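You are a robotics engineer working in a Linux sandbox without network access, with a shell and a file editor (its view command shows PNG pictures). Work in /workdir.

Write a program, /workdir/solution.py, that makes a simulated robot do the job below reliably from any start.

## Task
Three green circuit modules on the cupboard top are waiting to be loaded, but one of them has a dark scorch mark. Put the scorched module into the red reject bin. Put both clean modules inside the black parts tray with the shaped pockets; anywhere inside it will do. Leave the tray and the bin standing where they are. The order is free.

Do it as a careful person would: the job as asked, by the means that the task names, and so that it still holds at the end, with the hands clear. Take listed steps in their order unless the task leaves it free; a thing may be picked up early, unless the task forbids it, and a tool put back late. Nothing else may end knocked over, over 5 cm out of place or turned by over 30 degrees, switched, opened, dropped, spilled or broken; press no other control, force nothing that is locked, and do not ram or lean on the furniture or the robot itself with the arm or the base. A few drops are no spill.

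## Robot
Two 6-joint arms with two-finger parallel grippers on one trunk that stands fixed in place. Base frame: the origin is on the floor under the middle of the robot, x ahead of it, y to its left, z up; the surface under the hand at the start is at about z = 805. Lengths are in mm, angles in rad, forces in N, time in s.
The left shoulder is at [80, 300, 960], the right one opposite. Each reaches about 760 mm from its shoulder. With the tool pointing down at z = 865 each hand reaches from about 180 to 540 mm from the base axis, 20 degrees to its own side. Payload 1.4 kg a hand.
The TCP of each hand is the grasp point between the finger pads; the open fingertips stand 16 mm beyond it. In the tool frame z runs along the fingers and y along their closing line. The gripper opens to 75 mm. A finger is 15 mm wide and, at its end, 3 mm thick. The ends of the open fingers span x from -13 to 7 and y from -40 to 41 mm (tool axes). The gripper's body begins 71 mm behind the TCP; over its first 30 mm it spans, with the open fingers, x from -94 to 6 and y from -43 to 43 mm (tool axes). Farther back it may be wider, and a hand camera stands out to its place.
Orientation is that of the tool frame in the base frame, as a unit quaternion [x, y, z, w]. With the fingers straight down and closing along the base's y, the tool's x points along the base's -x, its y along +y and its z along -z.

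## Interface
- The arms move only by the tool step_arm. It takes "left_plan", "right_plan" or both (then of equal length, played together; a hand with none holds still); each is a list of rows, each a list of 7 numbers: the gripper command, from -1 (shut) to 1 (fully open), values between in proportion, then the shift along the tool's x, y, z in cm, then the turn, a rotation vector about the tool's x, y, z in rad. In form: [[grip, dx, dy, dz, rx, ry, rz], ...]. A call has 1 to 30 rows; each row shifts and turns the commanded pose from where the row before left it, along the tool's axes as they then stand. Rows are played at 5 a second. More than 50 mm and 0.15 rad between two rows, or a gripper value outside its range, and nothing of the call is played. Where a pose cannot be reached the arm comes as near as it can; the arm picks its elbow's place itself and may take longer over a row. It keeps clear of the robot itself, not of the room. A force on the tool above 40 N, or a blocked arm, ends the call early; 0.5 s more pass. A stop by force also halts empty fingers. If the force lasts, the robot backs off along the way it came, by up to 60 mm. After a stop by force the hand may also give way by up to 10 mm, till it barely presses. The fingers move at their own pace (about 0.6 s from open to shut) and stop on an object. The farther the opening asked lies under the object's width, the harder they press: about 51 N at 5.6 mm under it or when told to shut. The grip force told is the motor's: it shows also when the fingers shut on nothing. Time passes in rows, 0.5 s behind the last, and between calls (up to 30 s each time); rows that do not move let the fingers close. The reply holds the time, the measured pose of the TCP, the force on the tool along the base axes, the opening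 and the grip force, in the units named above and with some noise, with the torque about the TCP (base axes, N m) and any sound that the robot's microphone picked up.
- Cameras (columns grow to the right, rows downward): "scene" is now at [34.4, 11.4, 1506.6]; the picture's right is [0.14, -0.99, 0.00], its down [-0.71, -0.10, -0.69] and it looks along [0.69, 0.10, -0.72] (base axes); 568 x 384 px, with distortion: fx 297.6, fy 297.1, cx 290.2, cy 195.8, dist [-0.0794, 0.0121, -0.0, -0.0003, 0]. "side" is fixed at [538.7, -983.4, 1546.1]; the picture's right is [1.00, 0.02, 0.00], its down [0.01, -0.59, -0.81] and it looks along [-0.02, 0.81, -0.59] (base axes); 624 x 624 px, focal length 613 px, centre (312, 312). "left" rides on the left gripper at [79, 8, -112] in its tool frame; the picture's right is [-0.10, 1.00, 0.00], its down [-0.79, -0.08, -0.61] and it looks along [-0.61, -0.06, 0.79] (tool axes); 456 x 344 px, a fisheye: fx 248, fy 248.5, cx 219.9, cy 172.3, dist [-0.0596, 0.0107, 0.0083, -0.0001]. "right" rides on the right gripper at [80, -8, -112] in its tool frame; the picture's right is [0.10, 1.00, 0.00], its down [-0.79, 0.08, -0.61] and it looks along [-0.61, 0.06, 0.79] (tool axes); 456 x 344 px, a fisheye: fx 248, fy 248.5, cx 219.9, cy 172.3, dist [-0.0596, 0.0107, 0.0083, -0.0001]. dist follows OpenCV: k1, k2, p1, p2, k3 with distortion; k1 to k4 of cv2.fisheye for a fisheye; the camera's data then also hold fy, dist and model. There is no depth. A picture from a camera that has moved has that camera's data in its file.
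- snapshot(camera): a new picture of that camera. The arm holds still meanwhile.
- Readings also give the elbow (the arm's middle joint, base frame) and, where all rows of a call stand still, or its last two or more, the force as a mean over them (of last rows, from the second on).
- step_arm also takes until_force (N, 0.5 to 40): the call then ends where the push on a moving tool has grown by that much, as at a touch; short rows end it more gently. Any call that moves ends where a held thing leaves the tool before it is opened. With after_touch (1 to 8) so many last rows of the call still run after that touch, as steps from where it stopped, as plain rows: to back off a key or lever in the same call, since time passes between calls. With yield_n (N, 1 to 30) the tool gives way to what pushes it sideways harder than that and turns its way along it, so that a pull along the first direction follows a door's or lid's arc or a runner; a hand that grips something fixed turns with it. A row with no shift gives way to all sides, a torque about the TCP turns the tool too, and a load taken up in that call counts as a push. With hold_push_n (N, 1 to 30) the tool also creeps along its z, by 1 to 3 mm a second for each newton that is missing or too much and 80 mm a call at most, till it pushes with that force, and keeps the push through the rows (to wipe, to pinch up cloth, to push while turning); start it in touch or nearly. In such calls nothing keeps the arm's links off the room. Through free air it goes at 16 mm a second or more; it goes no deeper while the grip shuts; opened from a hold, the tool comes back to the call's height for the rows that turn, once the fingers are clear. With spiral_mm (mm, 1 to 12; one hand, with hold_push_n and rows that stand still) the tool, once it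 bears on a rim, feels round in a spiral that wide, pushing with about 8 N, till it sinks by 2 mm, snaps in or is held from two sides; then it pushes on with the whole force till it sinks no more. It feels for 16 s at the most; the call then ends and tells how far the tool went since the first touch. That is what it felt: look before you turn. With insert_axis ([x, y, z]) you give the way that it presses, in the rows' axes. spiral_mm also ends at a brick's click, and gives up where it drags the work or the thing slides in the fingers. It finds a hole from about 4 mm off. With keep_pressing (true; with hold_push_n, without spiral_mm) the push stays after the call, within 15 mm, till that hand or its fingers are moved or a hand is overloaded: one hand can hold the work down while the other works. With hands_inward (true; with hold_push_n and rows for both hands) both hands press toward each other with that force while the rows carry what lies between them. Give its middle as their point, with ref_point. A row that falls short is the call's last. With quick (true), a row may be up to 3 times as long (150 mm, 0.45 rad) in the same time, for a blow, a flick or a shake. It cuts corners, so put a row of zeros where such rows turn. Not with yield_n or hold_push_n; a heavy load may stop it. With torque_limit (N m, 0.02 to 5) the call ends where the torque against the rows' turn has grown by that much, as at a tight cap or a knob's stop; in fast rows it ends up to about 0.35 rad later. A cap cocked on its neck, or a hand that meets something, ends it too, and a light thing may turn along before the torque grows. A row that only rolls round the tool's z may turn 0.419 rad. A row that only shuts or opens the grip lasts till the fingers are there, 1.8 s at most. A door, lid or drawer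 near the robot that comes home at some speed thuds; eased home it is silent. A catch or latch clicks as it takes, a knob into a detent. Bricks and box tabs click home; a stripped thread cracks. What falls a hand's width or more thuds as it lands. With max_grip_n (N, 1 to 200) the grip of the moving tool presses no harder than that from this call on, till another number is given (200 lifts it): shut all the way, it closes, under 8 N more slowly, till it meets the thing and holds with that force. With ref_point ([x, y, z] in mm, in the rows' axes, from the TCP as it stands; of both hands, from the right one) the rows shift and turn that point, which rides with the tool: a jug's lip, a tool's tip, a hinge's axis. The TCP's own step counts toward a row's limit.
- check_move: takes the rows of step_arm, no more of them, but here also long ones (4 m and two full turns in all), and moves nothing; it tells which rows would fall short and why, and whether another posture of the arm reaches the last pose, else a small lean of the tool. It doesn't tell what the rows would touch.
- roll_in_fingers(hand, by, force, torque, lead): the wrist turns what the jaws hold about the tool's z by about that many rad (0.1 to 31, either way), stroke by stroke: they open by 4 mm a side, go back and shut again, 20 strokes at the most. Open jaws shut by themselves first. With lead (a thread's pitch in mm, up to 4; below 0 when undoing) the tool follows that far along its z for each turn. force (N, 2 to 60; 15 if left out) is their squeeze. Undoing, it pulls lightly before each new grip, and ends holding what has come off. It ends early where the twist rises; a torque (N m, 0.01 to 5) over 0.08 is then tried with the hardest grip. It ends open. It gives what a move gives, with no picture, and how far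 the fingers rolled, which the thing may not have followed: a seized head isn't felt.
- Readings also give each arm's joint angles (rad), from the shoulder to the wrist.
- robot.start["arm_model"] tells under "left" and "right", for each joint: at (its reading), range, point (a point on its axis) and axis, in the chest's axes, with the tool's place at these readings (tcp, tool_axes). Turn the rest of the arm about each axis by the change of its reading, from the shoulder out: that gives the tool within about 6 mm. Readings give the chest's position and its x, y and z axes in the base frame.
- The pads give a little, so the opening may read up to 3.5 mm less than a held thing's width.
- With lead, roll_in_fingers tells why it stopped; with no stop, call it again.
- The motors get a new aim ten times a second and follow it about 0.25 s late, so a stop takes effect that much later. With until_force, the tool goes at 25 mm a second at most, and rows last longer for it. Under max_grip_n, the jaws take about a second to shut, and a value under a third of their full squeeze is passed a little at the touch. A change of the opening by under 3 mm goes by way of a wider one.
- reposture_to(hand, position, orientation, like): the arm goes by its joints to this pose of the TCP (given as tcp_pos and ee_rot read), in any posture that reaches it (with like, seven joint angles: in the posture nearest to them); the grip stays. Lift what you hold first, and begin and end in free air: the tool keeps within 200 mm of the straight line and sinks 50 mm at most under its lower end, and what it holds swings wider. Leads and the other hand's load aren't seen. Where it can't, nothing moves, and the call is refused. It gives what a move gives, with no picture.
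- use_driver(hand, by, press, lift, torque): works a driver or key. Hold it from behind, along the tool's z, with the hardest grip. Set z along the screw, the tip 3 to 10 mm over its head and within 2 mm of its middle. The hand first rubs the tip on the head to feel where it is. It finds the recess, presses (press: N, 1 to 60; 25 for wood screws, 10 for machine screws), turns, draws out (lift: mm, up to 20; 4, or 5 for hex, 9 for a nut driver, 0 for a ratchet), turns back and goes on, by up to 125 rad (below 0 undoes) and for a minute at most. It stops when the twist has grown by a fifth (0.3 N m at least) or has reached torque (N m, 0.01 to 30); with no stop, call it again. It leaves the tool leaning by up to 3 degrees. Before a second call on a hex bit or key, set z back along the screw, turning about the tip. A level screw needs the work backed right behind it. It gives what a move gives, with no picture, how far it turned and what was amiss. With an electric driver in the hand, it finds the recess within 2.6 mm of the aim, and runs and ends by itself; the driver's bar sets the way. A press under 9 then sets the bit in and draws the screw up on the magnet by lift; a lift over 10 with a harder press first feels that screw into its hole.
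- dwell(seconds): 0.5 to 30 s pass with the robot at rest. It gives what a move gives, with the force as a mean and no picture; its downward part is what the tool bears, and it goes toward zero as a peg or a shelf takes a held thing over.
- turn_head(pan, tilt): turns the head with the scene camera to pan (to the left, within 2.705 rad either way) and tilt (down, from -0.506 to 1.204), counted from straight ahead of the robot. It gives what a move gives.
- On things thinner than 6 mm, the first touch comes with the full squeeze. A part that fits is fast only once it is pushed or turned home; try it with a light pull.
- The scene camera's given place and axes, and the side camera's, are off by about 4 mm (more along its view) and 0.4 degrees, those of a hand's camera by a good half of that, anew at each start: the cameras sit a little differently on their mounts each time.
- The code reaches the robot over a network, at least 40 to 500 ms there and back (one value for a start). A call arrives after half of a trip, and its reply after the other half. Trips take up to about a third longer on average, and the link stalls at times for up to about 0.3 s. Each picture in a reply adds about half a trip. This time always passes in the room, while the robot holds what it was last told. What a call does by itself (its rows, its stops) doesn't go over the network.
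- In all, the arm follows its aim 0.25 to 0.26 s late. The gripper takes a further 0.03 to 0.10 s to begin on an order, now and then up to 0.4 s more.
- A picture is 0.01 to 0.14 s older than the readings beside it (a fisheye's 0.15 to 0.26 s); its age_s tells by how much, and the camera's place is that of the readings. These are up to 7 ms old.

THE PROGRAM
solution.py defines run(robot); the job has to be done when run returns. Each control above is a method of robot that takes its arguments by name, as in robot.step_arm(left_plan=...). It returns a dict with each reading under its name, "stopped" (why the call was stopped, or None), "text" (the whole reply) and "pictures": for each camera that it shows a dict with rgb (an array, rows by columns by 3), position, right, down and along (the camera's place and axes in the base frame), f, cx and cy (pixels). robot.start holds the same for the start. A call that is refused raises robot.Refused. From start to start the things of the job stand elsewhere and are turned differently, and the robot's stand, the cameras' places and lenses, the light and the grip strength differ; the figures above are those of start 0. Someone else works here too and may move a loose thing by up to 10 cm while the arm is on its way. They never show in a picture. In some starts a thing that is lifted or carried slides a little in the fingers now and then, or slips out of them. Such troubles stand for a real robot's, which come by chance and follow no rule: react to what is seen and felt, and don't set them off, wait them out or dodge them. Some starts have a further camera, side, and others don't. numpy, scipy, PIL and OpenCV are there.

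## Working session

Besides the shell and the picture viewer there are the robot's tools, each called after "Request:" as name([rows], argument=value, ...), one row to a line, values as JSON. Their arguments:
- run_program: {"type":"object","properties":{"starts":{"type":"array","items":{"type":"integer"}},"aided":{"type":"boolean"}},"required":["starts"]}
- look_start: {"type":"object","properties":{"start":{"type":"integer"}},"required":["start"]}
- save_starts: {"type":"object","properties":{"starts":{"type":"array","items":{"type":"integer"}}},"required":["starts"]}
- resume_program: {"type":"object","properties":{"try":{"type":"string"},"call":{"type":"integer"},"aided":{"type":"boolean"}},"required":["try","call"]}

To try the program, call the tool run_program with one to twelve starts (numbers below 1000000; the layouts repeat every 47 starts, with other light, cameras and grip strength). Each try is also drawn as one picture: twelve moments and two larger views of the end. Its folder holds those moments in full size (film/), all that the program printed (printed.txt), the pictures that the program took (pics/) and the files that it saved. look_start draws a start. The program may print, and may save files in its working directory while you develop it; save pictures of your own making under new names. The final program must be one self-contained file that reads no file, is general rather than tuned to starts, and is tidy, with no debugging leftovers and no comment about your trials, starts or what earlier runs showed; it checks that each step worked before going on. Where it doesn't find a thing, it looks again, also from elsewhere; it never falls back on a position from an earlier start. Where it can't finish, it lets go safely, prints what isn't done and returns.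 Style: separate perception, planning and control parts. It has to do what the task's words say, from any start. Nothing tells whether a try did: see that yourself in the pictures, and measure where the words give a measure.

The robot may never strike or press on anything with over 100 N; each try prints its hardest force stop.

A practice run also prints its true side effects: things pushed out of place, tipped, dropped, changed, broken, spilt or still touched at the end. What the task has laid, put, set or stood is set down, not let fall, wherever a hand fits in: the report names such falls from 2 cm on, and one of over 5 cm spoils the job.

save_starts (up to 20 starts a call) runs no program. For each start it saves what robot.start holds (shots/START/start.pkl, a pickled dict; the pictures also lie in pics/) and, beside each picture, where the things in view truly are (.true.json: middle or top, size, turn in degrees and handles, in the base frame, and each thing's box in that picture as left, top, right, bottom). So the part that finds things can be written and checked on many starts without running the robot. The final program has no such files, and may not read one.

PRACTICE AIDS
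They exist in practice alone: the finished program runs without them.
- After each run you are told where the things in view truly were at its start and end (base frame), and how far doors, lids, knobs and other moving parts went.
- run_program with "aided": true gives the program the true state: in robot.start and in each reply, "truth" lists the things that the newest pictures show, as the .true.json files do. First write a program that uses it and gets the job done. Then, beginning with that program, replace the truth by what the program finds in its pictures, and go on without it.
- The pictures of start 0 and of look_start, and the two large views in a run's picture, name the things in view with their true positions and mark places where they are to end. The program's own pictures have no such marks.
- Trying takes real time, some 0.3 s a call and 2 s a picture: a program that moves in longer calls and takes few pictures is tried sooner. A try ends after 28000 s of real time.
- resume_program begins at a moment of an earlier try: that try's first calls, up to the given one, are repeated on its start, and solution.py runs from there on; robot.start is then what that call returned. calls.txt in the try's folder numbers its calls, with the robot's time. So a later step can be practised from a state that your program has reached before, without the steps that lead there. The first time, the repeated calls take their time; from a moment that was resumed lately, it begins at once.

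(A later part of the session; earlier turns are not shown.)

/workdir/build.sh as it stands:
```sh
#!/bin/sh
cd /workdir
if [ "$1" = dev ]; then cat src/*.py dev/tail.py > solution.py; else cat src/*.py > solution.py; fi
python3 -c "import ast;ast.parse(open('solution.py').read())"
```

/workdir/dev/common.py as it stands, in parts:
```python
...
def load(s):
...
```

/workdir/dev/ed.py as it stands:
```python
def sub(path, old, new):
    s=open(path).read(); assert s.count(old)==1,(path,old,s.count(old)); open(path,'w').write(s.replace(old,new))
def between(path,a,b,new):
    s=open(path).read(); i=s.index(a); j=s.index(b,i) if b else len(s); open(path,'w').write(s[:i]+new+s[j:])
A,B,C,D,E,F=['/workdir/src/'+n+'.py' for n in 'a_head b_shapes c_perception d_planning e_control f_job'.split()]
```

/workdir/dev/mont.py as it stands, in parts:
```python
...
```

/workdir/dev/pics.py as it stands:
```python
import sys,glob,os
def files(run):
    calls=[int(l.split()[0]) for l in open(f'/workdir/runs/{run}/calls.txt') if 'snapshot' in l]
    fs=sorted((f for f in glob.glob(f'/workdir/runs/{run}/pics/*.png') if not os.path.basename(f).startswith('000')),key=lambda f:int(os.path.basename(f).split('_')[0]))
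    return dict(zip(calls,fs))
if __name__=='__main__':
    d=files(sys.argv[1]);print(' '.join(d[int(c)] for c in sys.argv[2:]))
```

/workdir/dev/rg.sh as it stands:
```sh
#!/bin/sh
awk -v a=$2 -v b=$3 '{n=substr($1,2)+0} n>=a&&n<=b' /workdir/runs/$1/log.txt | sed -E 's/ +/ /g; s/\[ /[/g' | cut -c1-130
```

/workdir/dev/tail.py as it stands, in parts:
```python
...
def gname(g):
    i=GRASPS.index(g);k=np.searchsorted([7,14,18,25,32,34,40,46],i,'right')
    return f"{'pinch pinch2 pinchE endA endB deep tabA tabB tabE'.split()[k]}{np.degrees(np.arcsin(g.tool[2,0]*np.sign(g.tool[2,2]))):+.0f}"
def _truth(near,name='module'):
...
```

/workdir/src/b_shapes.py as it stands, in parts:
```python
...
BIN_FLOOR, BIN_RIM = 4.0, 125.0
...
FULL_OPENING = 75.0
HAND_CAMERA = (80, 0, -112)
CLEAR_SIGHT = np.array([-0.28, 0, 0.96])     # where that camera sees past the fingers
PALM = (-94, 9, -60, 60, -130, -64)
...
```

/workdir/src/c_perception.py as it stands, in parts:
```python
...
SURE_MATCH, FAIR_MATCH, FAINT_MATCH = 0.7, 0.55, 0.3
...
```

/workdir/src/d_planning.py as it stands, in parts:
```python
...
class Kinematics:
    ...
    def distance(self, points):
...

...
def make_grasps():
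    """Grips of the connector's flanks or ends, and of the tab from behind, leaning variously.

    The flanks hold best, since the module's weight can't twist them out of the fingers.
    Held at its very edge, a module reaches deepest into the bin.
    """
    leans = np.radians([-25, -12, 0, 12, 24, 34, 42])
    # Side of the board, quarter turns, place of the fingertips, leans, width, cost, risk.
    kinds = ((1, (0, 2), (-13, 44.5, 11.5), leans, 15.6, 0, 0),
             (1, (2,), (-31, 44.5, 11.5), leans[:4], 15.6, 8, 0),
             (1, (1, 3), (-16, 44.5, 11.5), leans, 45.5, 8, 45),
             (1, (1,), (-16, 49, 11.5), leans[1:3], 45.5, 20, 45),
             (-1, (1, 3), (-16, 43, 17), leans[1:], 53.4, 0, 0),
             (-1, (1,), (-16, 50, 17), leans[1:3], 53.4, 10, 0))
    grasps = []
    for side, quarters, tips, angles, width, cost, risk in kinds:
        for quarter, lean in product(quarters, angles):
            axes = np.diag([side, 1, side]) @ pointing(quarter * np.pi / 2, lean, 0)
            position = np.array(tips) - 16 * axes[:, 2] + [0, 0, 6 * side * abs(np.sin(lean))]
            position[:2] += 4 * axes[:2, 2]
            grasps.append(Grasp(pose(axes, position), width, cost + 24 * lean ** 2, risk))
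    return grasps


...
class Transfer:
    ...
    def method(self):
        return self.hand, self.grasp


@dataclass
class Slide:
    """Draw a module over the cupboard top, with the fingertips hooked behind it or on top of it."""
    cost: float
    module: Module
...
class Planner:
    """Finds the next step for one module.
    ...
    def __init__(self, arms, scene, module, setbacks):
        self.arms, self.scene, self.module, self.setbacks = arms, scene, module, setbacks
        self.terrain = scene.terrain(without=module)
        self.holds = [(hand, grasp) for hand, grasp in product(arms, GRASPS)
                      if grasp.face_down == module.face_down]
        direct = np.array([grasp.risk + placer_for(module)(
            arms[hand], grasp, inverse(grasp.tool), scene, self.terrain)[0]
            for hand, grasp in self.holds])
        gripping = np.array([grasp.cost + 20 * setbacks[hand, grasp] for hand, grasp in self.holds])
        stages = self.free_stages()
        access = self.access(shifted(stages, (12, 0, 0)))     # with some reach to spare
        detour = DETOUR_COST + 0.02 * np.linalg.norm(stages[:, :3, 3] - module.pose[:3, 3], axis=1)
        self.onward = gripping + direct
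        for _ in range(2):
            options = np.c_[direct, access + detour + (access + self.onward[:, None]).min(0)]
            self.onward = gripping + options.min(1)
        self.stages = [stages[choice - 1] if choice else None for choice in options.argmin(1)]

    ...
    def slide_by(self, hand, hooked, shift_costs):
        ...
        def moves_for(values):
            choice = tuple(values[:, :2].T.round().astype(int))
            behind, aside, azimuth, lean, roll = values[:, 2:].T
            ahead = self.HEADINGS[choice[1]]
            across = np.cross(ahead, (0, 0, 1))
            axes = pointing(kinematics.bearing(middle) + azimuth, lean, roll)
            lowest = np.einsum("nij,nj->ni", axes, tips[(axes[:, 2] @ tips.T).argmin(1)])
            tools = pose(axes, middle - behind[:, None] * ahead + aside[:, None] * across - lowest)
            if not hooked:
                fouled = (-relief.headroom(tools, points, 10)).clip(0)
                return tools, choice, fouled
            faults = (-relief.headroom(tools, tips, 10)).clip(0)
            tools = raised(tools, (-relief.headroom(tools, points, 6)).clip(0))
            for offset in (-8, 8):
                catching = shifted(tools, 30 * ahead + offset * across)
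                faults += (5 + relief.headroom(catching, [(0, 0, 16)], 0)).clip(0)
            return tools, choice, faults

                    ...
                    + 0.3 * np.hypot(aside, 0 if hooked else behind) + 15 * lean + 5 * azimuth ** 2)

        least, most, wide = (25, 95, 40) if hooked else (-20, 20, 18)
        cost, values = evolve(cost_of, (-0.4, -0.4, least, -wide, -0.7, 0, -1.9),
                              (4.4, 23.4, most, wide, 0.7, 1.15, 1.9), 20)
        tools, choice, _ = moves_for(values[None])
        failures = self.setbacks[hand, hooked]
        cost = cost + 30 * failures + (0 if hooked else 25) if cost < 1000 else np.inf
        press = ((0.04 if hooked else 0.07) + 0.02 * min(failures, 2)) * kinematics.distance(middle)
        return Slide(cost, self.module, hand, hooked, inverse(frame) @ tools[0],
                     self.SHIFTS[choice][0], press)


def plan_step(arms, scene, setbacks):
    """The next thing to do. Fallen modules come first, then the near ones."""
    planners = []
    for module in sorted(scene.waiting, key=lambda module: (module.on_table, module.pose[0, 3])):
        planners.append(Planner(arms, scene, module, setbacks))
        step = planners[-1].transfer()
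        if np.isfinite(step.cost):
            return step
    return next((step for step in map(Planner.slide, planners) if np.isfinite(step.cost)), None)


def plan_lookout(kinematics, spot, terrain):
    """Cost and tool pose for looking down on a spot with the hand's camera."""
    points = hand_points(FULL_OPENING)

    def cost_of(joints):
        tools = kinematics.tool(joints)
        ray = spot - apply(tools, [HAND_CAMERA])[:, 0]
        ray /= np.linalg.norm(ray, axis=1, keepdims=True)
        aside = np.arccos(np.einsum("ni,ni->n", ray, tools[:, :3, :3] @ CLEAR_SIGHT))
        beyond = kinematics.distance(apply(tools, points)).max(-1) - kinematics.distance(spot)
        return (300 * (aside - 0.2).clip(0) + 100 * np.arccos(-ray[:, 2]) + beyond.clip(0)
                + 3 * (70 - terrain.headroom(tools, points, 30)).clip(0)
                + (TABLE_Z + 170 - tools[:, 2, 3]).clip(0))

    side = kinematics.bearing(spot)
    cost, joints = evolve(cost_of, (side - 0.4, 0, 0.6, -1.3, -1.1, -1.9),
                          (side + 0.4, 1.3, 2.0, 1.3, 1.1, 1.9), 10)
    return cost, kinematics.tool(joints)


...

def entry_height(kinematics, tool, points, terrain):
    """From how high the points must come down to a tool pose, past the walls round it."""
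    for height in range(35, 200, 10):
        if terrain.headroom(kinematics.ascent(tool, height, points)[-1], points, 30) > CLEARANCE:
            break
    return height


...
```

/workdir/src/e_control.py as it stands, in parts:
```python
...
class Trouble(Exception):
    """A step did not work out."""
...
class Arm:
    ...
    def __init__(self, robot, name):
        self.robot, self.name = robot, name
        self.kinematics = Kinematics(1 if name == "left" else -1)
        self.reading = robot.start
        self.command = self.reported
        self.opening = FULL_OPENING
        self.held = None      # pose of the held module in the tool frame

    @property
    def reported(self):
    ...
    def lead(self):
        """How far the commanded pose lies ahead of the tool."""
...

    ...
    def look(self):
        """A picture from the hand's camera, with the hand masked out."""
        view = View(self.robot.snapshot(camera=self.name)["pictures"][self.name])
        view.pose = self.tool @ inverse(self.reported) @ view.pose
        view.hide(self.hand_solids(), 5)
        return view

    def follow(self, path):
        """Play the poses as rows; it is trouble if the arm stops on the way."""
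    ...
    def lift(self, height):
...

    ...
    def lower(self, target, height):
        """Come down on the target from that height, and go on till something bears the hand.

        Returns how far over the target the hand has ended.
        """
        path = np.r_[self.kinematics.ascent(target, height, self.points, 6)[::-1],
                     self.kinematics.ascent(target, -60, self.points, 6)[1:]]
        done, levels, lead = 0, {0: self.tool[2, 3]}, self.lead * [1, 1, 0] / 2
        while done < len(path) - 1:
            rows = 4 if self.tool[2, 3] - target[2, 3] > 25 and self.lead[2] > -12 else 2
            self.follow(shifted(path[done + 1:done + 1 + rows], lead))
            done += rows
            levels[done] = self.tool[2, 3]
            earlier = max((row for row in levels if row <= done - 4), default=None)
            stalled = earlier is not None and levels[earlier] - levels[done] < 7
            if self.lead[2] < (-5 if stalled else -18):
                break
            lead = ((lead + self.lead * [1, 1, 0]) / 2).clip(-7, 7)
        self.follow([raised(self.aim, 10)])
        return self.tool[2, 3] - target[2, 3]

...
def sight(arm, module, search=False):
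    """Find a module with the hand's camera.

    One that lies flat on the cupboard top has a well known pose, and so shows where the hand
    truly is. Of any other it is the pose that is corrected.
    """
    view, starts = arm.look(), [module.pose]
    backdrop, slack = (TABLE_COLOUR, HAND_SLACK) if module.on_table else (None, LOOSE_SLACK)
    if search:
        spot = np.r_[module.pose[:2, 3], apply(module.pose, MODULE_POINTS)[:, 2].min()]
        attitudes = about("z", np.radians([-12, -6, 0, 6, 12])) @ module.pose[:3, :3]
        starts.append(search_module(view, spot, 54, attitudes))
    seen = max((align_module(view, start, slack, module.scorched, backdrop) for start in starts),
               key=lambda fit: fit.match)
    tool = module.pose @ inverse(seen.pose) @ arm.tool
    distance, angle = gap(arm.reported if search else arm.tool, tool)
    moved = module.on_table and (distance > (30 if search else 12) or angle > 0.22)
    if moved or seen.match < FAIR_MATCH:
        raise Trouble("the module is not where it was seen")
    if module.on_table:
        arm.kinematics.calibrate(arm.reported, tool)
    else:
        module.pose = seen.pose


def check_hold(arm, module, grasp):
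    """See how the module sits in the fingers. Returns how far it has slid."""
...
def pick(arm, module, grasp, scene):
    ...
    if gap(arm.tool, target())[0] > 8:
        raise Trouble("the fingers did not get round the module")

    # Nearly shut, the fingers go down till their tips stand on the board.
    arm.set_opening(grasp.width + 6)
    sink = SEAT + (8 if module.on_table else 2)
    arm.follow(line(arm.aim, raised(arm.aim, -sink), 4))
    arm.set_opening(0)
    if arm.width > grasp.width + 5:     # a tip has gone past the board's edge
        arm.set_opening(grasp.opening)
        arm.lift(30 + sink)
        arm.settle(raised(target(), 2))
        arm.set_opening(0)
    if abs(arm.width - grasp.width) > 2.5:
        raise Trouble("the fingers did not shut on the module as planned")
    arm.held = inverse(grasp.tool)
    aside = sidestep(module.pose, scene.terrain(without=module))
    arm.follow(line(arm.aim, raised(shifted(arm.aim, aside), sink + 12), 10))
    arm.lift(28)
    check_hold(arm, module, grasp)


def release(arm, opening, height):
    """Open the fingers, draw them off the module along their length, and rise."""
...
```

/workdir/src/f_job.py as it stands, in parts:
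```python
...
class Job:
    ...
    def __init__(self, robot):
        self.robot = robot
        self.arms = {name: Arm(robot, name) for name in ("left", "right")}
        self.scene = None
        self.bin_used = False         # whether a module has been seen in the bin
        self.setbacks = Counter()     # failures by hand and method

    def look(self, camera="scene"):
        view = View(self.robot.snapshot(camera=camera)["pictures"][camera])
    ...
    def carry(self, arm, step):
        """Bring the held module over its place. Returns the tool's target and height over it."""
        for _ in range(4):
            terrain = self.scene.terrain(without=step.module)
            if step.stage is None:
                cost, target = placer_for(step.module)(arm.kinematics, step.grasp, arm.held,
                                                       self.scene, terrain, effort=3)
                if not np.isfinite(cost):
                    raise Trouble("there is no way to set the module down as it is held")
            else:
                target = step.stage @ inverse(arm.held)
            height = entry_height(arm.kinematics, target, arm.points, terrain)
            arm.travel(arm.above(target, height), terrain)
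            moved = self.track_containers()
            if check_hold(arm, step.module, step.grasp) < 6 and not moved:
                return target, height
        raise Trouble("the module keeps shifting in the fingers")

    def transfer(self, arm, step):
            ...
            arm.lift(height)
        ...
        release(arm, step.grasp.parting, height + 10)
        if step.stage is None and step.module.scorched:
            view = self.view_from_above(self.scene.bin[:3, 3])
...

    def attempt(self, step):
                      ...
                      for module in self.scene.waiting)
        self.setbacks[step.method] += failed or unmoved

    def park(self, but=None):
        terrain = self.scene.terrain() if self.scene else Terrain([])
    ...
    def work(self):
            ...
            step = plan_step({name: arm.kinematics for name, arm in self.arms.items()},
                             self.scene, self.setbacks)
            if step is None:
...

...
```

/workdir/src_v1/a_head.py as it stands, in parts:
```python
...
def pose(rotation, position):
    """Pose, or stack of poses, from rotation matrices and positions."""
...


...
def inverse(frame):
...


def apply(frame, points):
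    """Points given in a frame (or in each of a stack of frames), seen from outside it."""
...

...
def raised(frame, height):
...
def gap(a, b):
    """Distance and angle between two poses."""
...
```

```bash
cd /workdir && dev/rg.sh 029_start25 8 13 | cut -c1-140;  dev/rg.sh 029_start25 28 40 | cut -c1-140; python3 dev/mont.py view/a.png 3 456 $(python3 dev/pics.py 029_start25 17 43 47) $(python3 dev/pics.py 029_start23 10 12) $(python3 dev/pics.py 029_start31 94)
```

```text
[8] containers 0.96 0.96
[8] SURVEY bin [653.5 -203.8 805. -2.4] tray [494.7 355.8 805. 112.4]
[8] wait [471. -13.6 805. -153.5] m0.92 s1.00 sh1.05 t0
[8] wait [383.2 -176.5 805. 126.4] m0.89 s1.00 sh0.29 t0
[8] wait [684.2 -11. 805. -80. ] m0.88 s1.00 sh1.00 t0
[8] PLAN Transfer right S [383.2 -176.5 805. 126.4] $16 pinch2+0 None
[9] move 16 [356.1 -214. 898.8] lag [1. -0.7 4.3] F [-0.1, -1.1, 3.0] w 46.1
[10] align m0.88 s0.99 [-5. -10.5 -4.1 -2.1 -3.3 -0.6]
[10] align m0.88 s0.99 [-2.1 -1.5 -4.1 -2.1 -3.3 -0.6]
[10] sight shift [-11.5 4.1 6.4] skew [2.1 -3.3 -0.6]
[11] move 4 [357.1 -212.7 865.6] lag [2. 0.6 4.1] F [-0.4, 0.6, 2.3] w 46.1
[12] align m0.90 s0.96 [0.4 -0.8 -0. -0.3 -0.2 -0.1]
[12] sight shift [-11.6 3.6 6.7] skew [2.4 -3.4 -0.7]
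[13] move 3 [356.5 -212.8 842.4] lag [2.6 0.8 5.3] F [-2.9, -0.3, 2.1] w 46.1
[28] move 16 [361.3 -215.8 898.8] lag [2.2 -1.4 3.4] F [-3.6, -0.6, 1.4] w 45.6
[29] align m0.88 s0.96 [1.4 0. -1.6 -1.2 -0.3 0.2]
[29] align m0.88 s0.96 [1.4 0. -1.6 -1.2 -0.3 0.2]
[29] sight shift [-9.8 3.1 9. ] skew [3.1 -3.4 -0.3]
[30] move 3 [360.8 -214.4 865.9] lag [1.8 0. 3.5] F [0.5, 0.3, 0.6] w 45.6
[31] align m0.90 s0.91 [-1.4 -0.3 1. 0.4 0.4 -0. ]
[31] sight shift [-10.9 3.4 7.6] skew [2.7 -2.9 -0.3]
[32] move 2 [359.7 -212.8 844.5] lag [1.7 1.7 6.1] F [-6.1, -0.7, 3.7] w 45.6
[33] move 1 [360.7 -214.1 844.5] lag [3.2 1.7 9.4] F [-0.9, 0.4, 5.2] w 45.6
[34] move 1 [360.8 -213.9 844.3] lag [4.6 2.2 12.4] F [0.4, -0.4, 7.2] w 45.6
[35] move 1 [360.5 -213.2 843.8] lag [5.7 3.4 15. ] F [1.9, -0.6, 7.8] w 45.6
[35] settle err [1.4 1.3 3.4] ang 1.6 lead [-4.3 -2.1 -11.7] res 68
[36] align m0.88 s0.89 [1.1 -1.2 -0.9 0.1 0. 0.3]
[36] sight shift [-11.4 1.9 8.4] skew [2.6 -2.9 -0.1]
[37] move 1 [359.9 -214.5 844.2] lag [6.3 3.4 18. ] F [2.8, -1.7, 9.9] w 45.5
[37] settle err [0.8 -0. 3.8] ang 2.1 lead [-5.5 -3.4 -14.2] res 69
[38] move 2 [362.4 -212.6 843.4] lag [8.8 5.3 17.2] F [1.4, -1.2, 7.8] w 21.0
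[39] move 4 [362.7 -212.6 842.2] lag [9.1 5.3 31. ] F [0.7, -2.1, 17.6] w 21.1
[40] move 2 [361.8 -212.2 842.6] lag [8.2 5.7 31.4] F [-1.5, -2.2, 16.7] w 15.8
```

View /workdir/view/a.png

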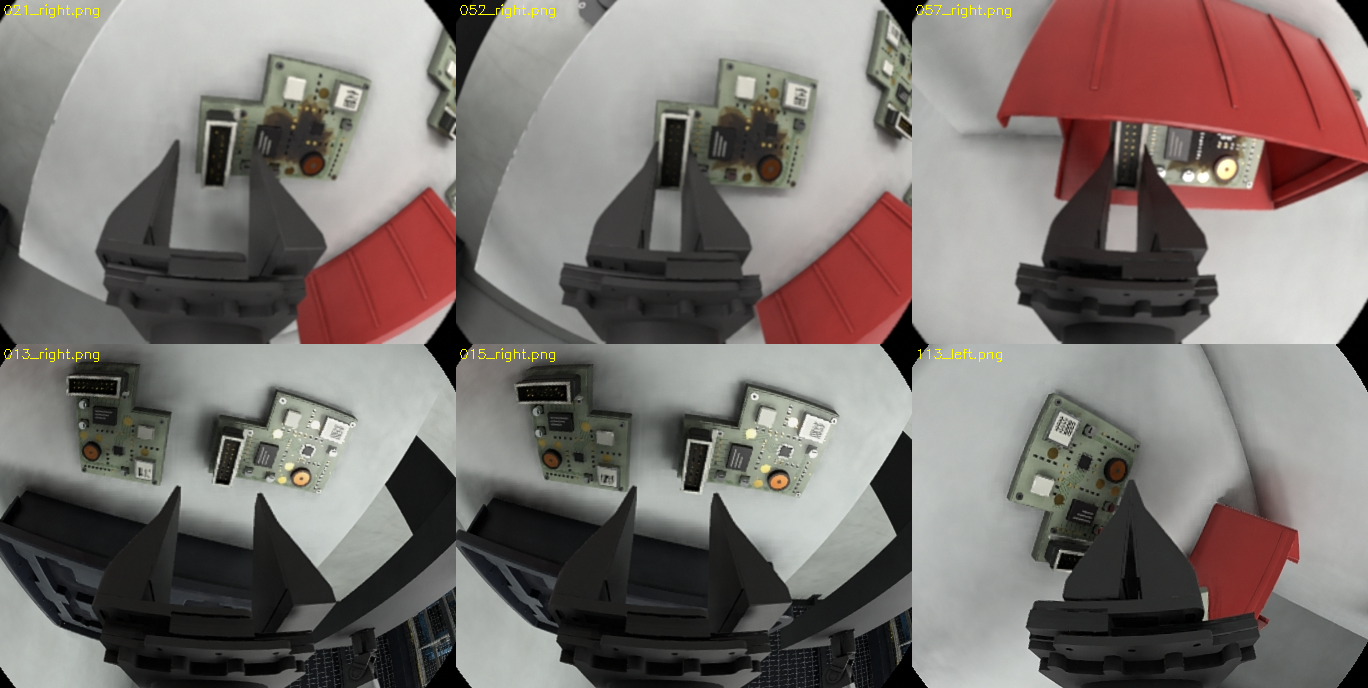

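```bash
cd /workdir && grep -hE "PLAN Tr|fingers m" runs/029_start25/log.txt | sed -E 's/ +/ /g' | cut -c1-100; dev/rg.sh 029_start23 8 12 | cut -c1-140 | tail -9;  dev/rg.sh 029_start31 92 94 | cut -c1-140; python3 - <<'E'
import re,glob,numpy as np
np.set_printoptions(precision=1,suppress=True)
for f in sorted(glob.glob('/workdir/runs/029_*/log.txt')):
    S={};Z={};first=False
    for l in open(f):
        m=re.search(r'PLAN \w+ (left|right)',l)
        if m: h=m[1];first=True
        if 'sight shift' in l:
            v=np.array(re.findall(r'-?\d+\.\d*',l),float);S.setdefault(h,[]).append((np.linalg.norm(v[:3]),np.linalg.norm(v[3:])))
        if 'fingers m' in l and first:
            v=np.array(re.findall(r'-?\d+\.\d*',l),float);Z.setdefault(h,[]).append(v[3]);first=False
    print(f[-10:-8],{h:(np.max(v,0),np.array(Z.get(h,[]))) for h,v in S.items()})
E
```

```text
[8] PLAN Transfer right S [ 383.2 -176.5 805. 126.4] $16 pinch2+0 None
[27] PLAN Transfer right S [ 385.6 -175.5 805. 126.6] $18 pinch2-12 None
[43] fingers m0.86 [ 0.5 -1. 8.4 0.2 -2.2 -0.2]
[47] fingers m0.27 [-3.2 0.5 3.1 -0.3 -2. 0.3]
[63] PLAN Transfer right S [ 387.7 -173.6 805. 127. ] $18 pinch2+12 None
[75] fingers m0.81 [ 2. -1.3 2.8 -0.1 -0.2 0. ]
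[79] fingers m0.82 [-1.2 -1.6 0.7 0.1 -0. 0.1]
[100] PLAN Transfer left c [ 471.1 -13.6 805. -153.5] $15 pinch-25 None
[116] fingers m0.77 [-0.3 0. 9.3 0.4 -2.1 0.3]
[120] fingers m0.65 [ 0.5 -0.2 1.6 -0.1 -3.1 0.1]
[159] PLAN Transfer right c [527.7 -14.2 805. -79.3] $49 endA+34 [434.4 -56.3 805. 22.5]
[169] PLAN Transfer right c [527.7 -14.2 805. -79.3] $51 endA+42 [434.4 -56.3 805. 22.5]
[182] fingers m0.81 [ 1.5 -1.4 -1.3 0.3 -0.7 0.2]
[186] fingers m0.70 [ 1.8 -1.1 1. 0.3 0.2 0.2]
[200] PLAN Transfer left c [449.2 -57.4 805. 23.4] $6 pinch+12 None
[215] fingers m0.85 [ 1.9 0.4 3.2 0.1 0.3 -0.2]
[219] fingers m0.75 [-0. 0.1 -0.9 -0.2 0.5 0.1]
[9] move 24 [494.7 -48.8 899.9] lag [2.5 0.8 4.5] F [-10.9, -6.1, -2.3] w 46.3
[10] align m0.74 s0.99 [-13.5 -1.1 8.7 2.1 2.4 -5.5]
[10] align m0.74 s0.99 [4.6 1.1 8.7 2.1 2.4 -5.5]
[10] sight shift [4.3 -4.9 -10.6] skew [-3.2 2.4 -4.9]
[11] move 2 [495.5 -50.6 861.4] lag [3.3 -1. -1. ] F [10.2, 4.7, 1.4] w 46.3
[12] align m0.76 s0.99 [3.5 -9.5 -9.5 -2.7 -0.5 0.3]
[12] TROUBLE in sight the module is not where it was seen
[12] TROUBLE in pick the module is not where it was seen
[12] TROUBLE in transfer the module is not where it was seen
[93] move 31 [685.4 19.6 891.6] lag [2.9 -0. 8.9] F [3.9, -2.4, 0.9] w 0.1
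[94] align m0.86 s0.85 [7.5 7.1 25. -0.4 -0. 1.9]
[94] align m0.86 s0.85 [13.3 -12.2 25. -0.4 -0. -4.1]
[94] TROUBLE in sight the module is not where it was seen
22 {'right': (array([6.7, 6.7]), array([1.9])), 'left': (array([14.5,  3.4]), array([ 1.6, -1.5]))}
23 {'right': (array([12.7,  7.1]), array([-4. ,  3.9, -1.8, 10.7,  1.2, -5.6])), 'left': (array([8.3, 3.2]), array([ 1.7, -1.8]))}
24 {'left': (array([27.5,  6.3]), array([0.2, 0.4])), 'right': (array([12.5,  3.6]), array([0.7, 0.2]))}
25 {'right': (array([23. ,  4.6]), array([ 8.4,  2.8, -1.3])), 'left': (array([19. ,  3.5]), array([9.3, 3.2]))}
26 {'right': (array([13.5,  3.3]), array([-3.3, -0.8, -4.9])), 'left': (array([13.4,  6.1]), array([3.2]))}
27 {'right': (array([14.5,  5.4]), array([28. ,  0.7,  1.7, 12.8, -0.2])), 'left': (array([10. ,  3.9]), array([ 2.9, -1. ]))}
28 {'right': (array([9. , 6.5]), array([-1.6, 27. , -0.2, -2.9])), 'left': (array([11.3,  3.6]), array([1.4, 1.4]))}
29 {'right': (array([8.5, 1.9]), array([-1.9, -2.6])), 'left': (array([11.5,  4.9]), array([-0.5,  0. ]))}
30 {'right': (array([11.2,  3. ]), array([ 2.5,  1. , -1.9])), 'left': (array([12.5,  3.7]), array([ 0.4, -2.1, -3.1]))}
31 {'right': (array([12.7,  6.1]), array([-0.7])), 'left': (array([20.9,  9.9]), array([27.8, -2.6, -0.6]))}
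32 {'right': (array([8.4, 2.7]), array([-0.1])), 'left': (array([14.6,  4.3]), array([5.5, 0.8]))}
33 {'left': (array([7.8, 5.4]), array([ 6.9, -1.6])), 'right': (array([14.3,  2.1]), array([-0.5,  2.7]))}
```

```bash
cd /workdir && cat runs/029_start23/pics/015_right.json | tr -d '\n ' | cut -c1-400; echo; sed -n 8,14p runs/029_start23/calls.txt; python3 - <<'E'
import re,glob,json,numpy as np
np.set_printoptions(precision=1,suppress=True,linewidth=200)
for f in sorted(glob.glob('/workdir/runs/029_*/log.txt')):
    seq=[];out=[]
    for l in open(f):
        if 'PLAN' in l: seq=[];out.append(seq)
        if 'sight shift' in l:
            seq.append(np.array(re.findall(r'-?\d+\.\d*',l),float))
    ages=[json.load(open(j)).get('age_s') for j in glob.glob(f[:-7]+'pics/*right.json') if '/000' not in j]
    print(f[-10:-8],'age %.2f'%np.mean(ages),np.array([s[1][2]-s[0][2] for s in out if len(s)>2]),np.array([s[2][2]-s[1][2] for s in out if len(s)>2]))
E
```

```text
{"position":[491.6,-150.0,961.6],"right":[-0.9971,-0.0448,-0.0602],"down":[-0.0751,0.6182,0.7824],"along":[0.0022,0.7847,-0.6198],"f":248.0,"cx":219.9,"cy":172.3,"fy":248.5,"dist":[-0.0596,0.0107,0.0083,-0.0001],"model":"fisheye","age_s":0.218}

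8 13.7 s snapshot
9 22.4 s step_arm
10 22.5 s snapshot
11 24.0 s step_arm
12 24.1 s snapshot
13 25.5 s step_arm
14 26.7 s step_arm
22 age 0.24 [-4.1 -3.  -0.1] [-0.5 -1.1 -1. ]
23 age 0.24 [-1.4  0.4 -1.2 -0.6 -0.8  0.1 -1.8 -2.4 -1.3] [-1.7 -0.7 -0.1 -0.7  1.1 -0.3 -0.3  0.5  0. ]
24 age 0.21 [-2.3 -3.6 -3.8  1. ] [-1.8 -0.3 -1.2 -0.9]
25 age 0.23 [ 0.3 -1.4 -0.8 -9.  -0.6 -1.5] [-0.3  0.8 -0.4  3.6 -0.3  1.1]
26 age 0.17 [-1.2 -0.7  0.8 -5.8] [-0.8 -0.3 -1.1 -0.8]
27 age 0.24 [-0.6 -0.4 -0.2 -0.1 -4.6  0.2 -0.6] [ 1.3 -1.2 -0.7 -2.5 -0.5 -0.5 -0.7]
28 age 0.19 [ 2.3 -0.9  0.1 -8.9 -2.6  0.3] [-2.1 -0.9 -1.8  4.3 -0.1  0.2]
29 age 0.21 [-1.1 -2.4 -1.4 -0.7] [ 1.4 -0.6 -0.7  1.7]
30 age 0.23 [-10.4  -1.   -1.3  -1.3  -0.1  -1.3] [ 8.4 -0.1 -0.5 -0.3 -0.4 -0.9]
31 age 0.19 [ 0.6 -4.2 -1.1 -2.6] [-0.7 -1.2 -0.2 -0.1]
32 age 0.20 [-3.2 -2.4 -2.2] [-0.5 -0.3 -0.2]
33 age 0.19 [-3.7 -3.8  0.  -0.4] [-2.5 -0.4 -1.8  0.6]
```

```bash
cd /workdir && cat > dev/seat.py <<'E'
import re,glob,sys,numpy as np
from collections import defaultdict
Z=defaultdict(list)
for pat in sys.argv[1:]:
  for f in sorted(glob.glob(f'/workdir/runs/{pat}/log.txt')):
    first=False
    for l in open(f):
        m=re.search(r'PLAN Transfer (\w+) (\w) .*\$\d+ (\w+?)([+-]\d+)',l)
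        if m: g=(m[3],int(m[4]));first=True;h=m[1][0]
        if 'fingers m' in l and first:
            v=np.array(re.findall(r'-?\d+\.\d*',l),float);Z[g].append(f'{v[3]:.0f}({f[-10:-8]}{h})');first=False
for g in sorted(Z): print(g,' '.join(Z[g]))
E
python3 dev/seat.py '02[6-9]*' '030*'; dev/rg.sh 029_start25 104 116 | cut -c1-120
```

```text
('endA', 24) -4(23r) 4(23r) -3(29r)
('endA', 34) 3(33r)
('endA', 42) -1(25r) -5(26r)
('endB', 24) -1(31r)
('pinch', -25) 9(25l)
('pinch', -12) 2(15r)
('pinch', 0) -1(21l) 2(22l) 0(24r) 3(26l) 6(32l)
('pinch', 12) 2(23l) 0(24l) 3(25l) 1(28l)
('pinch', 24) 1(28l) 7(33l) -2(33l)
('pinch', 34) -2(22l) 27(28r) -0(29l) -3(30l)
('pinch', 42) -0(15r) -3(28r)
('pinch2', -25) 1(23r) 1(24r) -0(28r) 0(29l)
('pinch2', -12) 8(25r) -0(33r)
('pinch2', 0) -1(21r) 2(22r) -2(28r) 28(31l)
('pinch2', 12) -2(21l) -2(21l) 3(25r) -3(26r) 1(27r) 2(27r) 1(30r) -3(31l) -1(31l)
('pinch2', 24) 3(27l) 0(30l)
('pinch2', 34) 1(21r) -6(23r) -2(23l) 13(27r) -2(30l) -2(30r)
('pinch2', 42) 0(21r) 0(24l) -1(26r) -0(27r) -1(27l) 1(32l)
('pinchE', -25) 2(30r) -0(32r) 1(31r)
('pinchE', -12) 11(23r) 28(27r)
('pinchE', 0) -2(23r) -1(31r)
('pinchE', 12) -2(29r)
('tabA', 34) -3(15l)
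('tabB', 24) -0(21r)
('tabE', -12) 2(21l) -4(15r)
[104] align m0.77 s0.72 [-1.8 -1.7 5.6 4. -1.5 -0.5]
[104] sight shift [-6.5 -1.2 8.2] skew [2.1 1.3 -1.8]
[105] move 2 [497. -52.4 840.9] lag [-1.3 -3.3 3.5] F [5.8, -9.3, 2.3] w 45.9
[106] move 1 [498. -51.2 840.7] lag [-1.2 -4.2 3.6] F [4.7, -7.2, 0.6] w 45.9
[106] settle err [-0.1 -1.4 0.2] ang 1.1 lead [1.1 2.8 -3.4] res 12
[107] align m0.71 s0.73 [-3.8 -2.1 -2.1 -1.8 1.8 1.1]
[107] sight shift [-9.3 -3.7 11.8] skew [-0. -0.4 -1.6]
[108] move 1 [498.3 -51.8 844.3] lag [-0.4 -5.4 6.6] F [3.9, -6.4, 2.3] w 45.9
[109] move 1 [498.5 -51.6 843.9] lag [0.1 -6.7 9.2] F [3.0, -5.8, 3.8] w 45.9
[110] move 1 [498.6 -51.5 844. ] lag [0.5 -8. 11.9] F [3.6, -7.4, 2.8] w 45.9
[110] settle err [0.6 -1.6 3.4] ang 3.2 lead [0. 6.4 -8.5] res 11
[111] move 2 [500.8 -47.6 843.6] lag [2.7 -4.1 11.5] F [2.4, -6.5, 3.3] w 21.8
[112] move 4 [503.6 -47.7 842.7] lag [5.5 -4.2 25.6] F [2.1, -5.0, 6.0] w 21.8
[113] move 2 [503.6 -47.7 842.6] lag [5.5 -4.2 25.5] F [1.9, -5.3, 5.4] w 15.7
[114] move 3 [499.5 -44. 845. ] lag [1.4 -0.5 0.9] F [3.2, -5.6, -0.5] w 15.5
[115] move 2 [494.1 -41.7 856.6] lag [-4. 1.8 -15.5] F [0.1, 0.3, -2.7] w 15.5
[116] fingers m0.77 [-0.3 0. 9.3 0.4 -2.1 0.3]
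[116] hold slid 10.394517799012306 w 15.5
```

```bash
cd /workdir/dev && cat > e2.py <<'E'
from ed import *
# planning
sub(D,'''             (1, (2,), (-31, 44.5, 11.5), leans[:4], 15.6, 8, 0),
''','''             (1, (2,), (-23, 44.5, 11.5), leans[:4], 15.6, 5, 0),
             (1, (2,), (-31, 44.5, 11.5), leans[:4], 15.6, 11, 0),
''')
sub(D,'''        gripping = np.array([grasp.cost + 20 * setbacks[hand, grasp] for hand, grasp in self.holds])
''','''        gripping = np.array([hold[1].cost + 9 * setbacks[hold] ** 2 for hold in self.holds])
''')
sub(D,'''        press = ((0.04 if hooked else 0.07) + 0.02 * min(failures, 2)) * kinematics.distance(middle)
        return Slide(cost, self.module, hand, hooked, inverse(frame) @ tools[0],
                     self.SHIFTS[choice][0], press)
''','''        firmness = (0.04 if hooked else 0.07) + 0.02 * min(failures, 2)
        return Slide(cost, self.module, hand, hooked, inverse(frame) @ tools[0],
                     self.SHIFTS[choice][0], firmness * kinematics.distance(middle))
''')
between(D,'def plan_step(','def plan_lookout(','''def plan_step(arms, scene, setbacks, fumbled):
    """The next thing to do. Fallen modules come first, then the near ones.

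    Where the hand has just fumbled with a fallen module, that is drawn into the open first.
    """
    planners = []
    for module in sorted(scene.waiting, key=lambda module: (module.on_table, module.pose[0, 3])):
        planners.append(Planner(arms, scene, module, setbacks))
        ways = [Planner.slide] if fumbled and not module.on_table else []
        for way in (*ways, Planner.transfer):
            step = way(planners[-1])
            if np.isfinite(step.cost):
                return step
    return next((step for step in map(Planner.slide, planners) if np.isfinite(step.cost)), None)


''')
sub(D,'''def entry_height(kinematics, tool, points, terrain):
    """From how high the points must come down to a tool pose, past the walls round it."""
    for height in range(35, 200, 10):
''','''def entry_height(kinematics, tool, points, terrain, least):
    """From how high the points must come down to a tool pose, past the walls round it."""
    for height in np.arange(least, 200, 10):
''')
# control
sub(E,'''        self.held = None      # pose of the held module in the tool frame
''','''        self.held = None      # pose of the held module in the tool frame
        self.leeway = 28.0    # how far to the side the hand may truly be from its reading
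''')
sub(E,'''        """A picture from the hand's camera, with the hand masked out."""
''','''        """A picture from the hand's camera once the arm is at rest, with the hand masked out."""
        self.reading = self.robot.dwell(seconds=0.5)
''')
sub(E,'''        self.follow([raised(self.aim, 10)])
        return self.tool''','''        if self.lead[2] < -14:     # ease off to a light push
            self.follow([raised(self.aim, -self.lead[2] - 12)])
        return self.tool''')
sub(E,'''    distance, angle = gap(arm.reported if search else arm.tool, tool)
    moved = module.on_table and (distance > (30 if search else 12) or angle > 0.22)
    if moved or seen.match < FAIR_MATCH:
        raise Trouble("the module is not where it was seen")
''','''    expected, leeway = (arm.reported, arm.leeway) if search else (arm.tool, 14)
    aside, angle = np.linalg.norm((tool - expected)[:2, 3]), gap(expected, tool)[1]
    if seen.match < FAIR_MATCH or module.on_table and (aside > leeway or angle > 0.26):
        arm.leeway += 4
        raise Trouble("the module is not where it was seen")
''')
sub(E,'''    if arm.width > grasp.width + 5: ''','''    if arm.width > grasp.width + 2.5: ''')
sub(E,'''    arm.lift(28)
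    check_hold(arm, module, grasp)
''','''    arm.lift(28)
    check_hold(arm, module, grasp)
    if apply(arm.held @ grasp.tool, FINGERTIPS)[2] - FINGERTIPS[2] > 10:
        raise Trouble("the module hangs too far out of the fingers")
''')
sub(B,'''HAND_CAMERA = (80, 0, -112)
''','''FINGERTIPS, HAND_CAMERA = (0, 0, 16), (80, 0, -112)
''')
sub(D,'[(0, 0, 16)], 0)','[FINGERTIPS], 0)')
# job
sub(F,'''            height = entry_height(arm.kinematics, target, arm.points, terrain)
''','''            height = entry_height(arm.kinematics, target, arm.points, terrain,
                                  BIN_RIM + 10 if step.into_bin else 35)
''')
sub(F,'if step.stage is None and step.module.scorched:','if step.into_bin:')
sub(D,'''        return self.hand, self.grasp

''','''        return self.hand, self.grasp

    @property
    def into_bin(self):
        return self.module.scorched and self.stage is None

''')
sub(F,'''        self.setbacks = Counter()     # failures by hand and method
''','''        self.setbacks = Counter()     # failures by hand and method
        self.fumbled = False          # whether the last step failed to move a fallen module
''')
sub(F,'''        self.setbacks[step.method] += failed or unmoved
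''','''        self.setbacks[step.method] += failed or unmoved
        self.fumbled = failed and isinstance(step, Transfer) and not step.module.on_table
''')
sub(F,'''self.scene, self.setbacks)''','''self.scene, self.setbacks, self.fumbled)''')
sub(F,'failed to move a fallen module','failed to fetch a fallen module')
for p in ('/workdir/dev/tail.py','/workdir/dev/lib.py'):
    sub(p,'[7,14,18,25,32,34,40,46]','[7,14,18,22,29,36,38,44,50]');sub(p,'pinch pinch2 pinchE','pinch pinch2 pinchM pinchE')
E
python3 e2.py && cd .. && grep -n "def plan_lookout" src/d_planning.py && sed -n '/^def plan_step/,/^def plan_lookout/p' src/d_planning.py | tail -6 && ./build.sh dev && awk 'length>100{print FILENAME": "FNR}' src/*.py
```

```text
468:def plan_lookout(kinematics, spot, terrain):
            if np.isfinite(step.cost):
                return step
    return next((step for step in map(Planner.slide, planners) if np.isfinite(step.cost)), None)


def plan_lookout(kinematics, spot, terrain):
```

Request:
resume_program(try="029_start31", call=142, aided=true)

```text
start 31: the program ran to its end; ended at 1049 s after 244 calls; force stops 0; side effects: none; picture: runs/031_start31/film.png
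truly, at the start (base frame, mm): scorched control module middle [438.0, -86.0, 820.0], turned 175.0 degrees; red reject bin middle [745.0, -290.0, 867.0], turned 12.0 degrees; control module middle [525.0, 105.0, 820.0], turned 60.0 degrees; high parts tray middle [525.0, 396.0, 847.0], turned -2.0 degrees; control module middle [682.0, 25.0, 820.0], turned 107.0 degrees
truly, at the end (base frame, mm): scorched control module middle [682.0, -21.0, 846.0], turned -50.0 degrees; red reject bin middle [745.0, -290.0, 867.0], turned 12.0 degrees; control module middle [455.0, 351.0, 886.0], turned 136.0 degrees; high parts tray middle [525.0, 396.0, 847.0], turned -2.0 degrees; control module middle [563.0, 429.0, 886.0], turned 146.0 degrees
Looking again: the module is not where it was seen.
Looking again: the module is not where it was seen.
Looking again: the module is not where it was seen.
Looking again: the module is not where it was seen.
Looking again: the module is not where it was seen.
Looking again: the module is not where it was seen.
Looking again: the module is not where it was seen.
Looking again: the module is not where it was seen.
Looking again: the module is not where it was seen.
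Looking again: the module is not where it was seen.
Looking again: the module is not where it was seen.
Looking again: the module is not where it was seen.
Looking again: the module is not where it was seen.
Looking again: the module is not where it was seen.
Looking again: the module is not where it was seen.
Looking again: the module is not where it was seen.
Looking again: the module is not where it was seen.
Looking again: the module is not where it was seen.
Looking again: the module is not where it was seen.
Looking again: the module is not where it was seen.
Looking again: the module is not where it was seen.
Not done: the scorched module is not seen in the reject bin.
```

```bash
cd /workdir && grep -vE "move |SURVEY|load |containers|in pick|in transfer|let go|sight shift" runs/031_start31/log.txt | sed -E 's/ +/ /g' | cut -c1-140 | head -70; P=runs/031_start31/pics; python3 dev/mont.py view/a.png 4 340 $(ls $P/*right.png $P/*left.png | grep -v /000 | sort | head -12)
```

```text
[8] wait [ 619. -183.5 853.1 173.7] m0.85 s1.00 sh0.99 t153
[8] PLAN Transfer right S [ 619. -183.5 853.1 173.7] $278 tabB+42 [530.8 20.2 827.3 5.9]
[11] align m0.85 s1.00 [ -4.3 -11.2 12. -15.1 18.8 -2.2]
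[11] align m0.23 s0.96 [ 1. -18.1 -6. 14.6 6.2 4.1]
[14] align m0.84 s0.92 [-0.7 -0.8 -2.8 -1.5 -0.6 -0.8]
[16] settle err [0.8 0.9 1.4] ang 0.5 lead [-1.2 1.6 -5.2] res 82
[18] align m0.14 s0.90 [ 7.6 -37.1 -4. 8.2 7.3 9.8]
[18] TROUBLE in sight the module is not where it was seen
[25] wait [ 610.1 -173. 846.4 25.6] m0.88 s1.00 sh0.96 t166
[25] PLAN Slide right S [ 610.1 -173. 846.4 25.6] $63 [12.9 48.3 0. ] hook [ 4.8 14.6 -98.8] [ 4.9 89.3 18.6]
[28] align m0.37 s0.52 [ 1.4 -13.3 -45.5 2.7 26.3 6.5]
[28] align m0.35 s0.53 [ 2.5 -9.9 -41. 0.7 26.3 6. ]
[28] TROUBLE in sight the module is not where it was seen
[33] wait [ 611. -173.5 845.3 26.3] m0.89 s1.00 sh0.96 t167
[33] PLAN Transfer right S [ 611. -173.5 845.3 26.3] $25 tabA-12 None
[36] align m0.41 s1.00 [ 6.9 0.8 24.9 1.1 13.5 3.5]
[36] align m0.38 s1.00 [ 2.9 -0.8 -13.3 6.3 16. -0.9]
[36] TROUBLE in sight the module is not where it was seen
[43] wait [ 609.4 -172.6 847. 22.6] m0.89 s1.00 sh0.96 t165
[43] PLAN Slide left S [ 609.4 -172.6 847. 22.6] $85 [12.9 48.3 0. ] hook [ -8.8 -85.7 -50.8] [-26.9 72.5 -9.3]
[47] align m0.18 s0.80 [-20.9 21.3 -27.6 -9.8 15.2 33.9]
[47] align m0.69 s0.83 [13.4 -4.6 -1.6 -8.4 10.2 4.2]
[49] settle err [ 5.8 -6.4 45.9] ang 9.4 lead [ -5.9 7.2 -11.4] res 34
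[57] wait [646.5 -19.4 865.3 5.4] m0.92 s1.00 sh0.97 t126
[57] PLAN Slide left S [646.5 -19.4 865.3 5.4] $78 [-80. 0. 0.] hook [ -9.1 -85.6 -50.8] [ 66.6 -39.2 -14.8]
[60] align m0.48 s0.71 [-31.2 -44.1 -34.9 4.3 -3.3 6. ]
[60] align m0.45 s0.73 [-42.9 -38.8 -37.9 1.5 -9.4 -0.7]
[60] TROUBLE in sight the module is not where it was seen
[65] wait [646.8 -19.3 865.3 5. ] m0.93 s1.00 sh0.97 t126
[65] PLAN Slide right S [646.8 -19.3 865.3 5. ] $97 [-80. 0. 0.] press [ 7.2 58.7 -80.7] [ -3.4 -13.9 7.9]
[69] align m0.73 s1.00 [ 27.4 29.5 24. -12.3 -1.5 23.2]
[69] align m0.75 s1.00 [ 1.1 26.9 -1.6 -5.7 -7. 14.6]
[72] settle err [6.6 3.3 7.7] ang 4.3 lead [ -6.2 -0.9 -16.4] res 31
[79] wait [658.3 -20.2 868.5 -17. ] m0.90 s1.00 sh0.98 t126
[79] PLAN Slide right S [658.3 -20.2 868.5 -17. ] $97 [-121.2 70. 0. ] press [ 5.7 -63. -77.5] [ 3.4 -7.4 0. ]
[83] align m0.03 s0.72 [ 2. -40.9 -77.7 -8.5 2.9 6.2]
[83] align m0.05 s0.69 [ -4.2 -21. -78.3 8.7 -5.9 -0.6]
[83] TROUBLE in sight the module is not where it was seen
[88] wait [658.5 -20.1 868.1 -15.9] m0.91 s1.00 sh0.98 t125
[88] PLAN Slide left S [658.5 -20.1 868.1 -15.9] $98 [-121.2 70. 0. ] press [ 7.4 66.3 -74.5] [ 1.8 -12.2 6. ]
[92] align m0.00 s0.00 [ 0. 0. 0. -0. 0. -0.]
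[92] align m0.00 s0.00 [ 0. 0. 0. -0. -0. -0.]
[92] TROUBLE in sight the module is not where it was seen
[97] wait [658.9 -21. 867.6 -15. ] m0.90 s1.00 sh0.99 t126
[97] PLAN Slide left S [658.9 -21. 867.6 -15. ] $108 [-56.6 -56.6 0. ] hook [-49.3 -64.2 -58.7] [ 38.7 -30.2 52.7]
[101] align m0.06 s0.63 [-4.2 -0.3 -3.7 -1.9 -0.3 1.5]
[101] align m0.68 s0.76 [ 36.1 -5.6 -1.7 -8.2 5.4 -22.5]
[105] settle err [-1.7 0.8 -2. ] ang 0.9 lead [ 0.1 -1.8 10.8] res 21
[113] wait [660.1 -27.4 867.4 -16.5] m0.90 s1.00 sh0.98 t130
[113] PLAN Slide left S [660.1 -27.4 867.4 -16.5] $108 [-56.6 -56.6 0. ] hook [-35.9 -72.1 -59.2] [ 40.2 -41.1 47.1]
[117] align m0.14 s0.14 [ -6.1 47.7 -14.4 -11. 0.9 -3.4]
[117] align m0.14 s0.28 [-29.2 6.1 -41.8 -21.3 -8.7 3.6]
[117] TROUBLE in sight the module is not where it was seen
[122] wait [660.3 -26.6 867.9 -16.6] m0.91 s1.00 sh0.98 t129
[122] PLAN Slide right S [660.3 -26.6 867.9 -16.6] $116 [-40. -69.3 0. ] hook [ -0.6 -80.2 -59.7] [ 17.8 -66.9 29.3]
[125] align m0.16 s0.89 [ -1.2 -39.4 -64.1 9.5 -18.4 -3.4]
[125] align m0.11 s0.97 [ -4.1 -40.1 -61.1 -8.9 5.9 -3. ]
[125] TROUBLE in sight the module is not where it was seen
[130] wait [660.3 -27.1 867.7 -17.2] m0.90 s1.00 sh0.98 t129
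[130] PLAN Slide right S [660.3 -27.1 867.7 -17.2] $127 [-120.2 120.2 0. ] press [ 11.2 -61.8 -77.8] [ 2.9 -7. -0.8]
[134] align m0.00 s0.72 [ -9.4 -37. -90.2 -10.8 9.8 6.7]
[134] align m0.08 s0.64 [ -5.2 -22.2 -77.2 18.7 7.1 1.7]
[134] TROUBLE in sight the module is not where it was seen
[139] wait [660.4 -26.7 868. -17.4] m0.91 s1.00 sh0.98 t129
[139] PLAN Slide left S [660.4 -26.7 868. -17.4] $128 [-121.2 70. 0. ] press [ 13.7 66.4 -73.5] [ 2.4 -12.3 5.2]
[143] align m0.00 s0.00 [ 0. 0. 0. 0. -0. 0.]
[143] align m0.00 s0.00 [ 0. 0. 0. 0. 0. -0.]
[143] TROUBLE in sight the module is not where it was seen
[148] wait [660.2 -27. 868.1 -17.7] m0.90 s1.00 sh0.98 t129
[148] PLAN Slide left S [660.2 -27. 868.1 -17.7] $139 [-56.6 -56.6 0. ] hook [-53.1 -62.9 -56.8] [ 40.1 -21.7 62.8]
```

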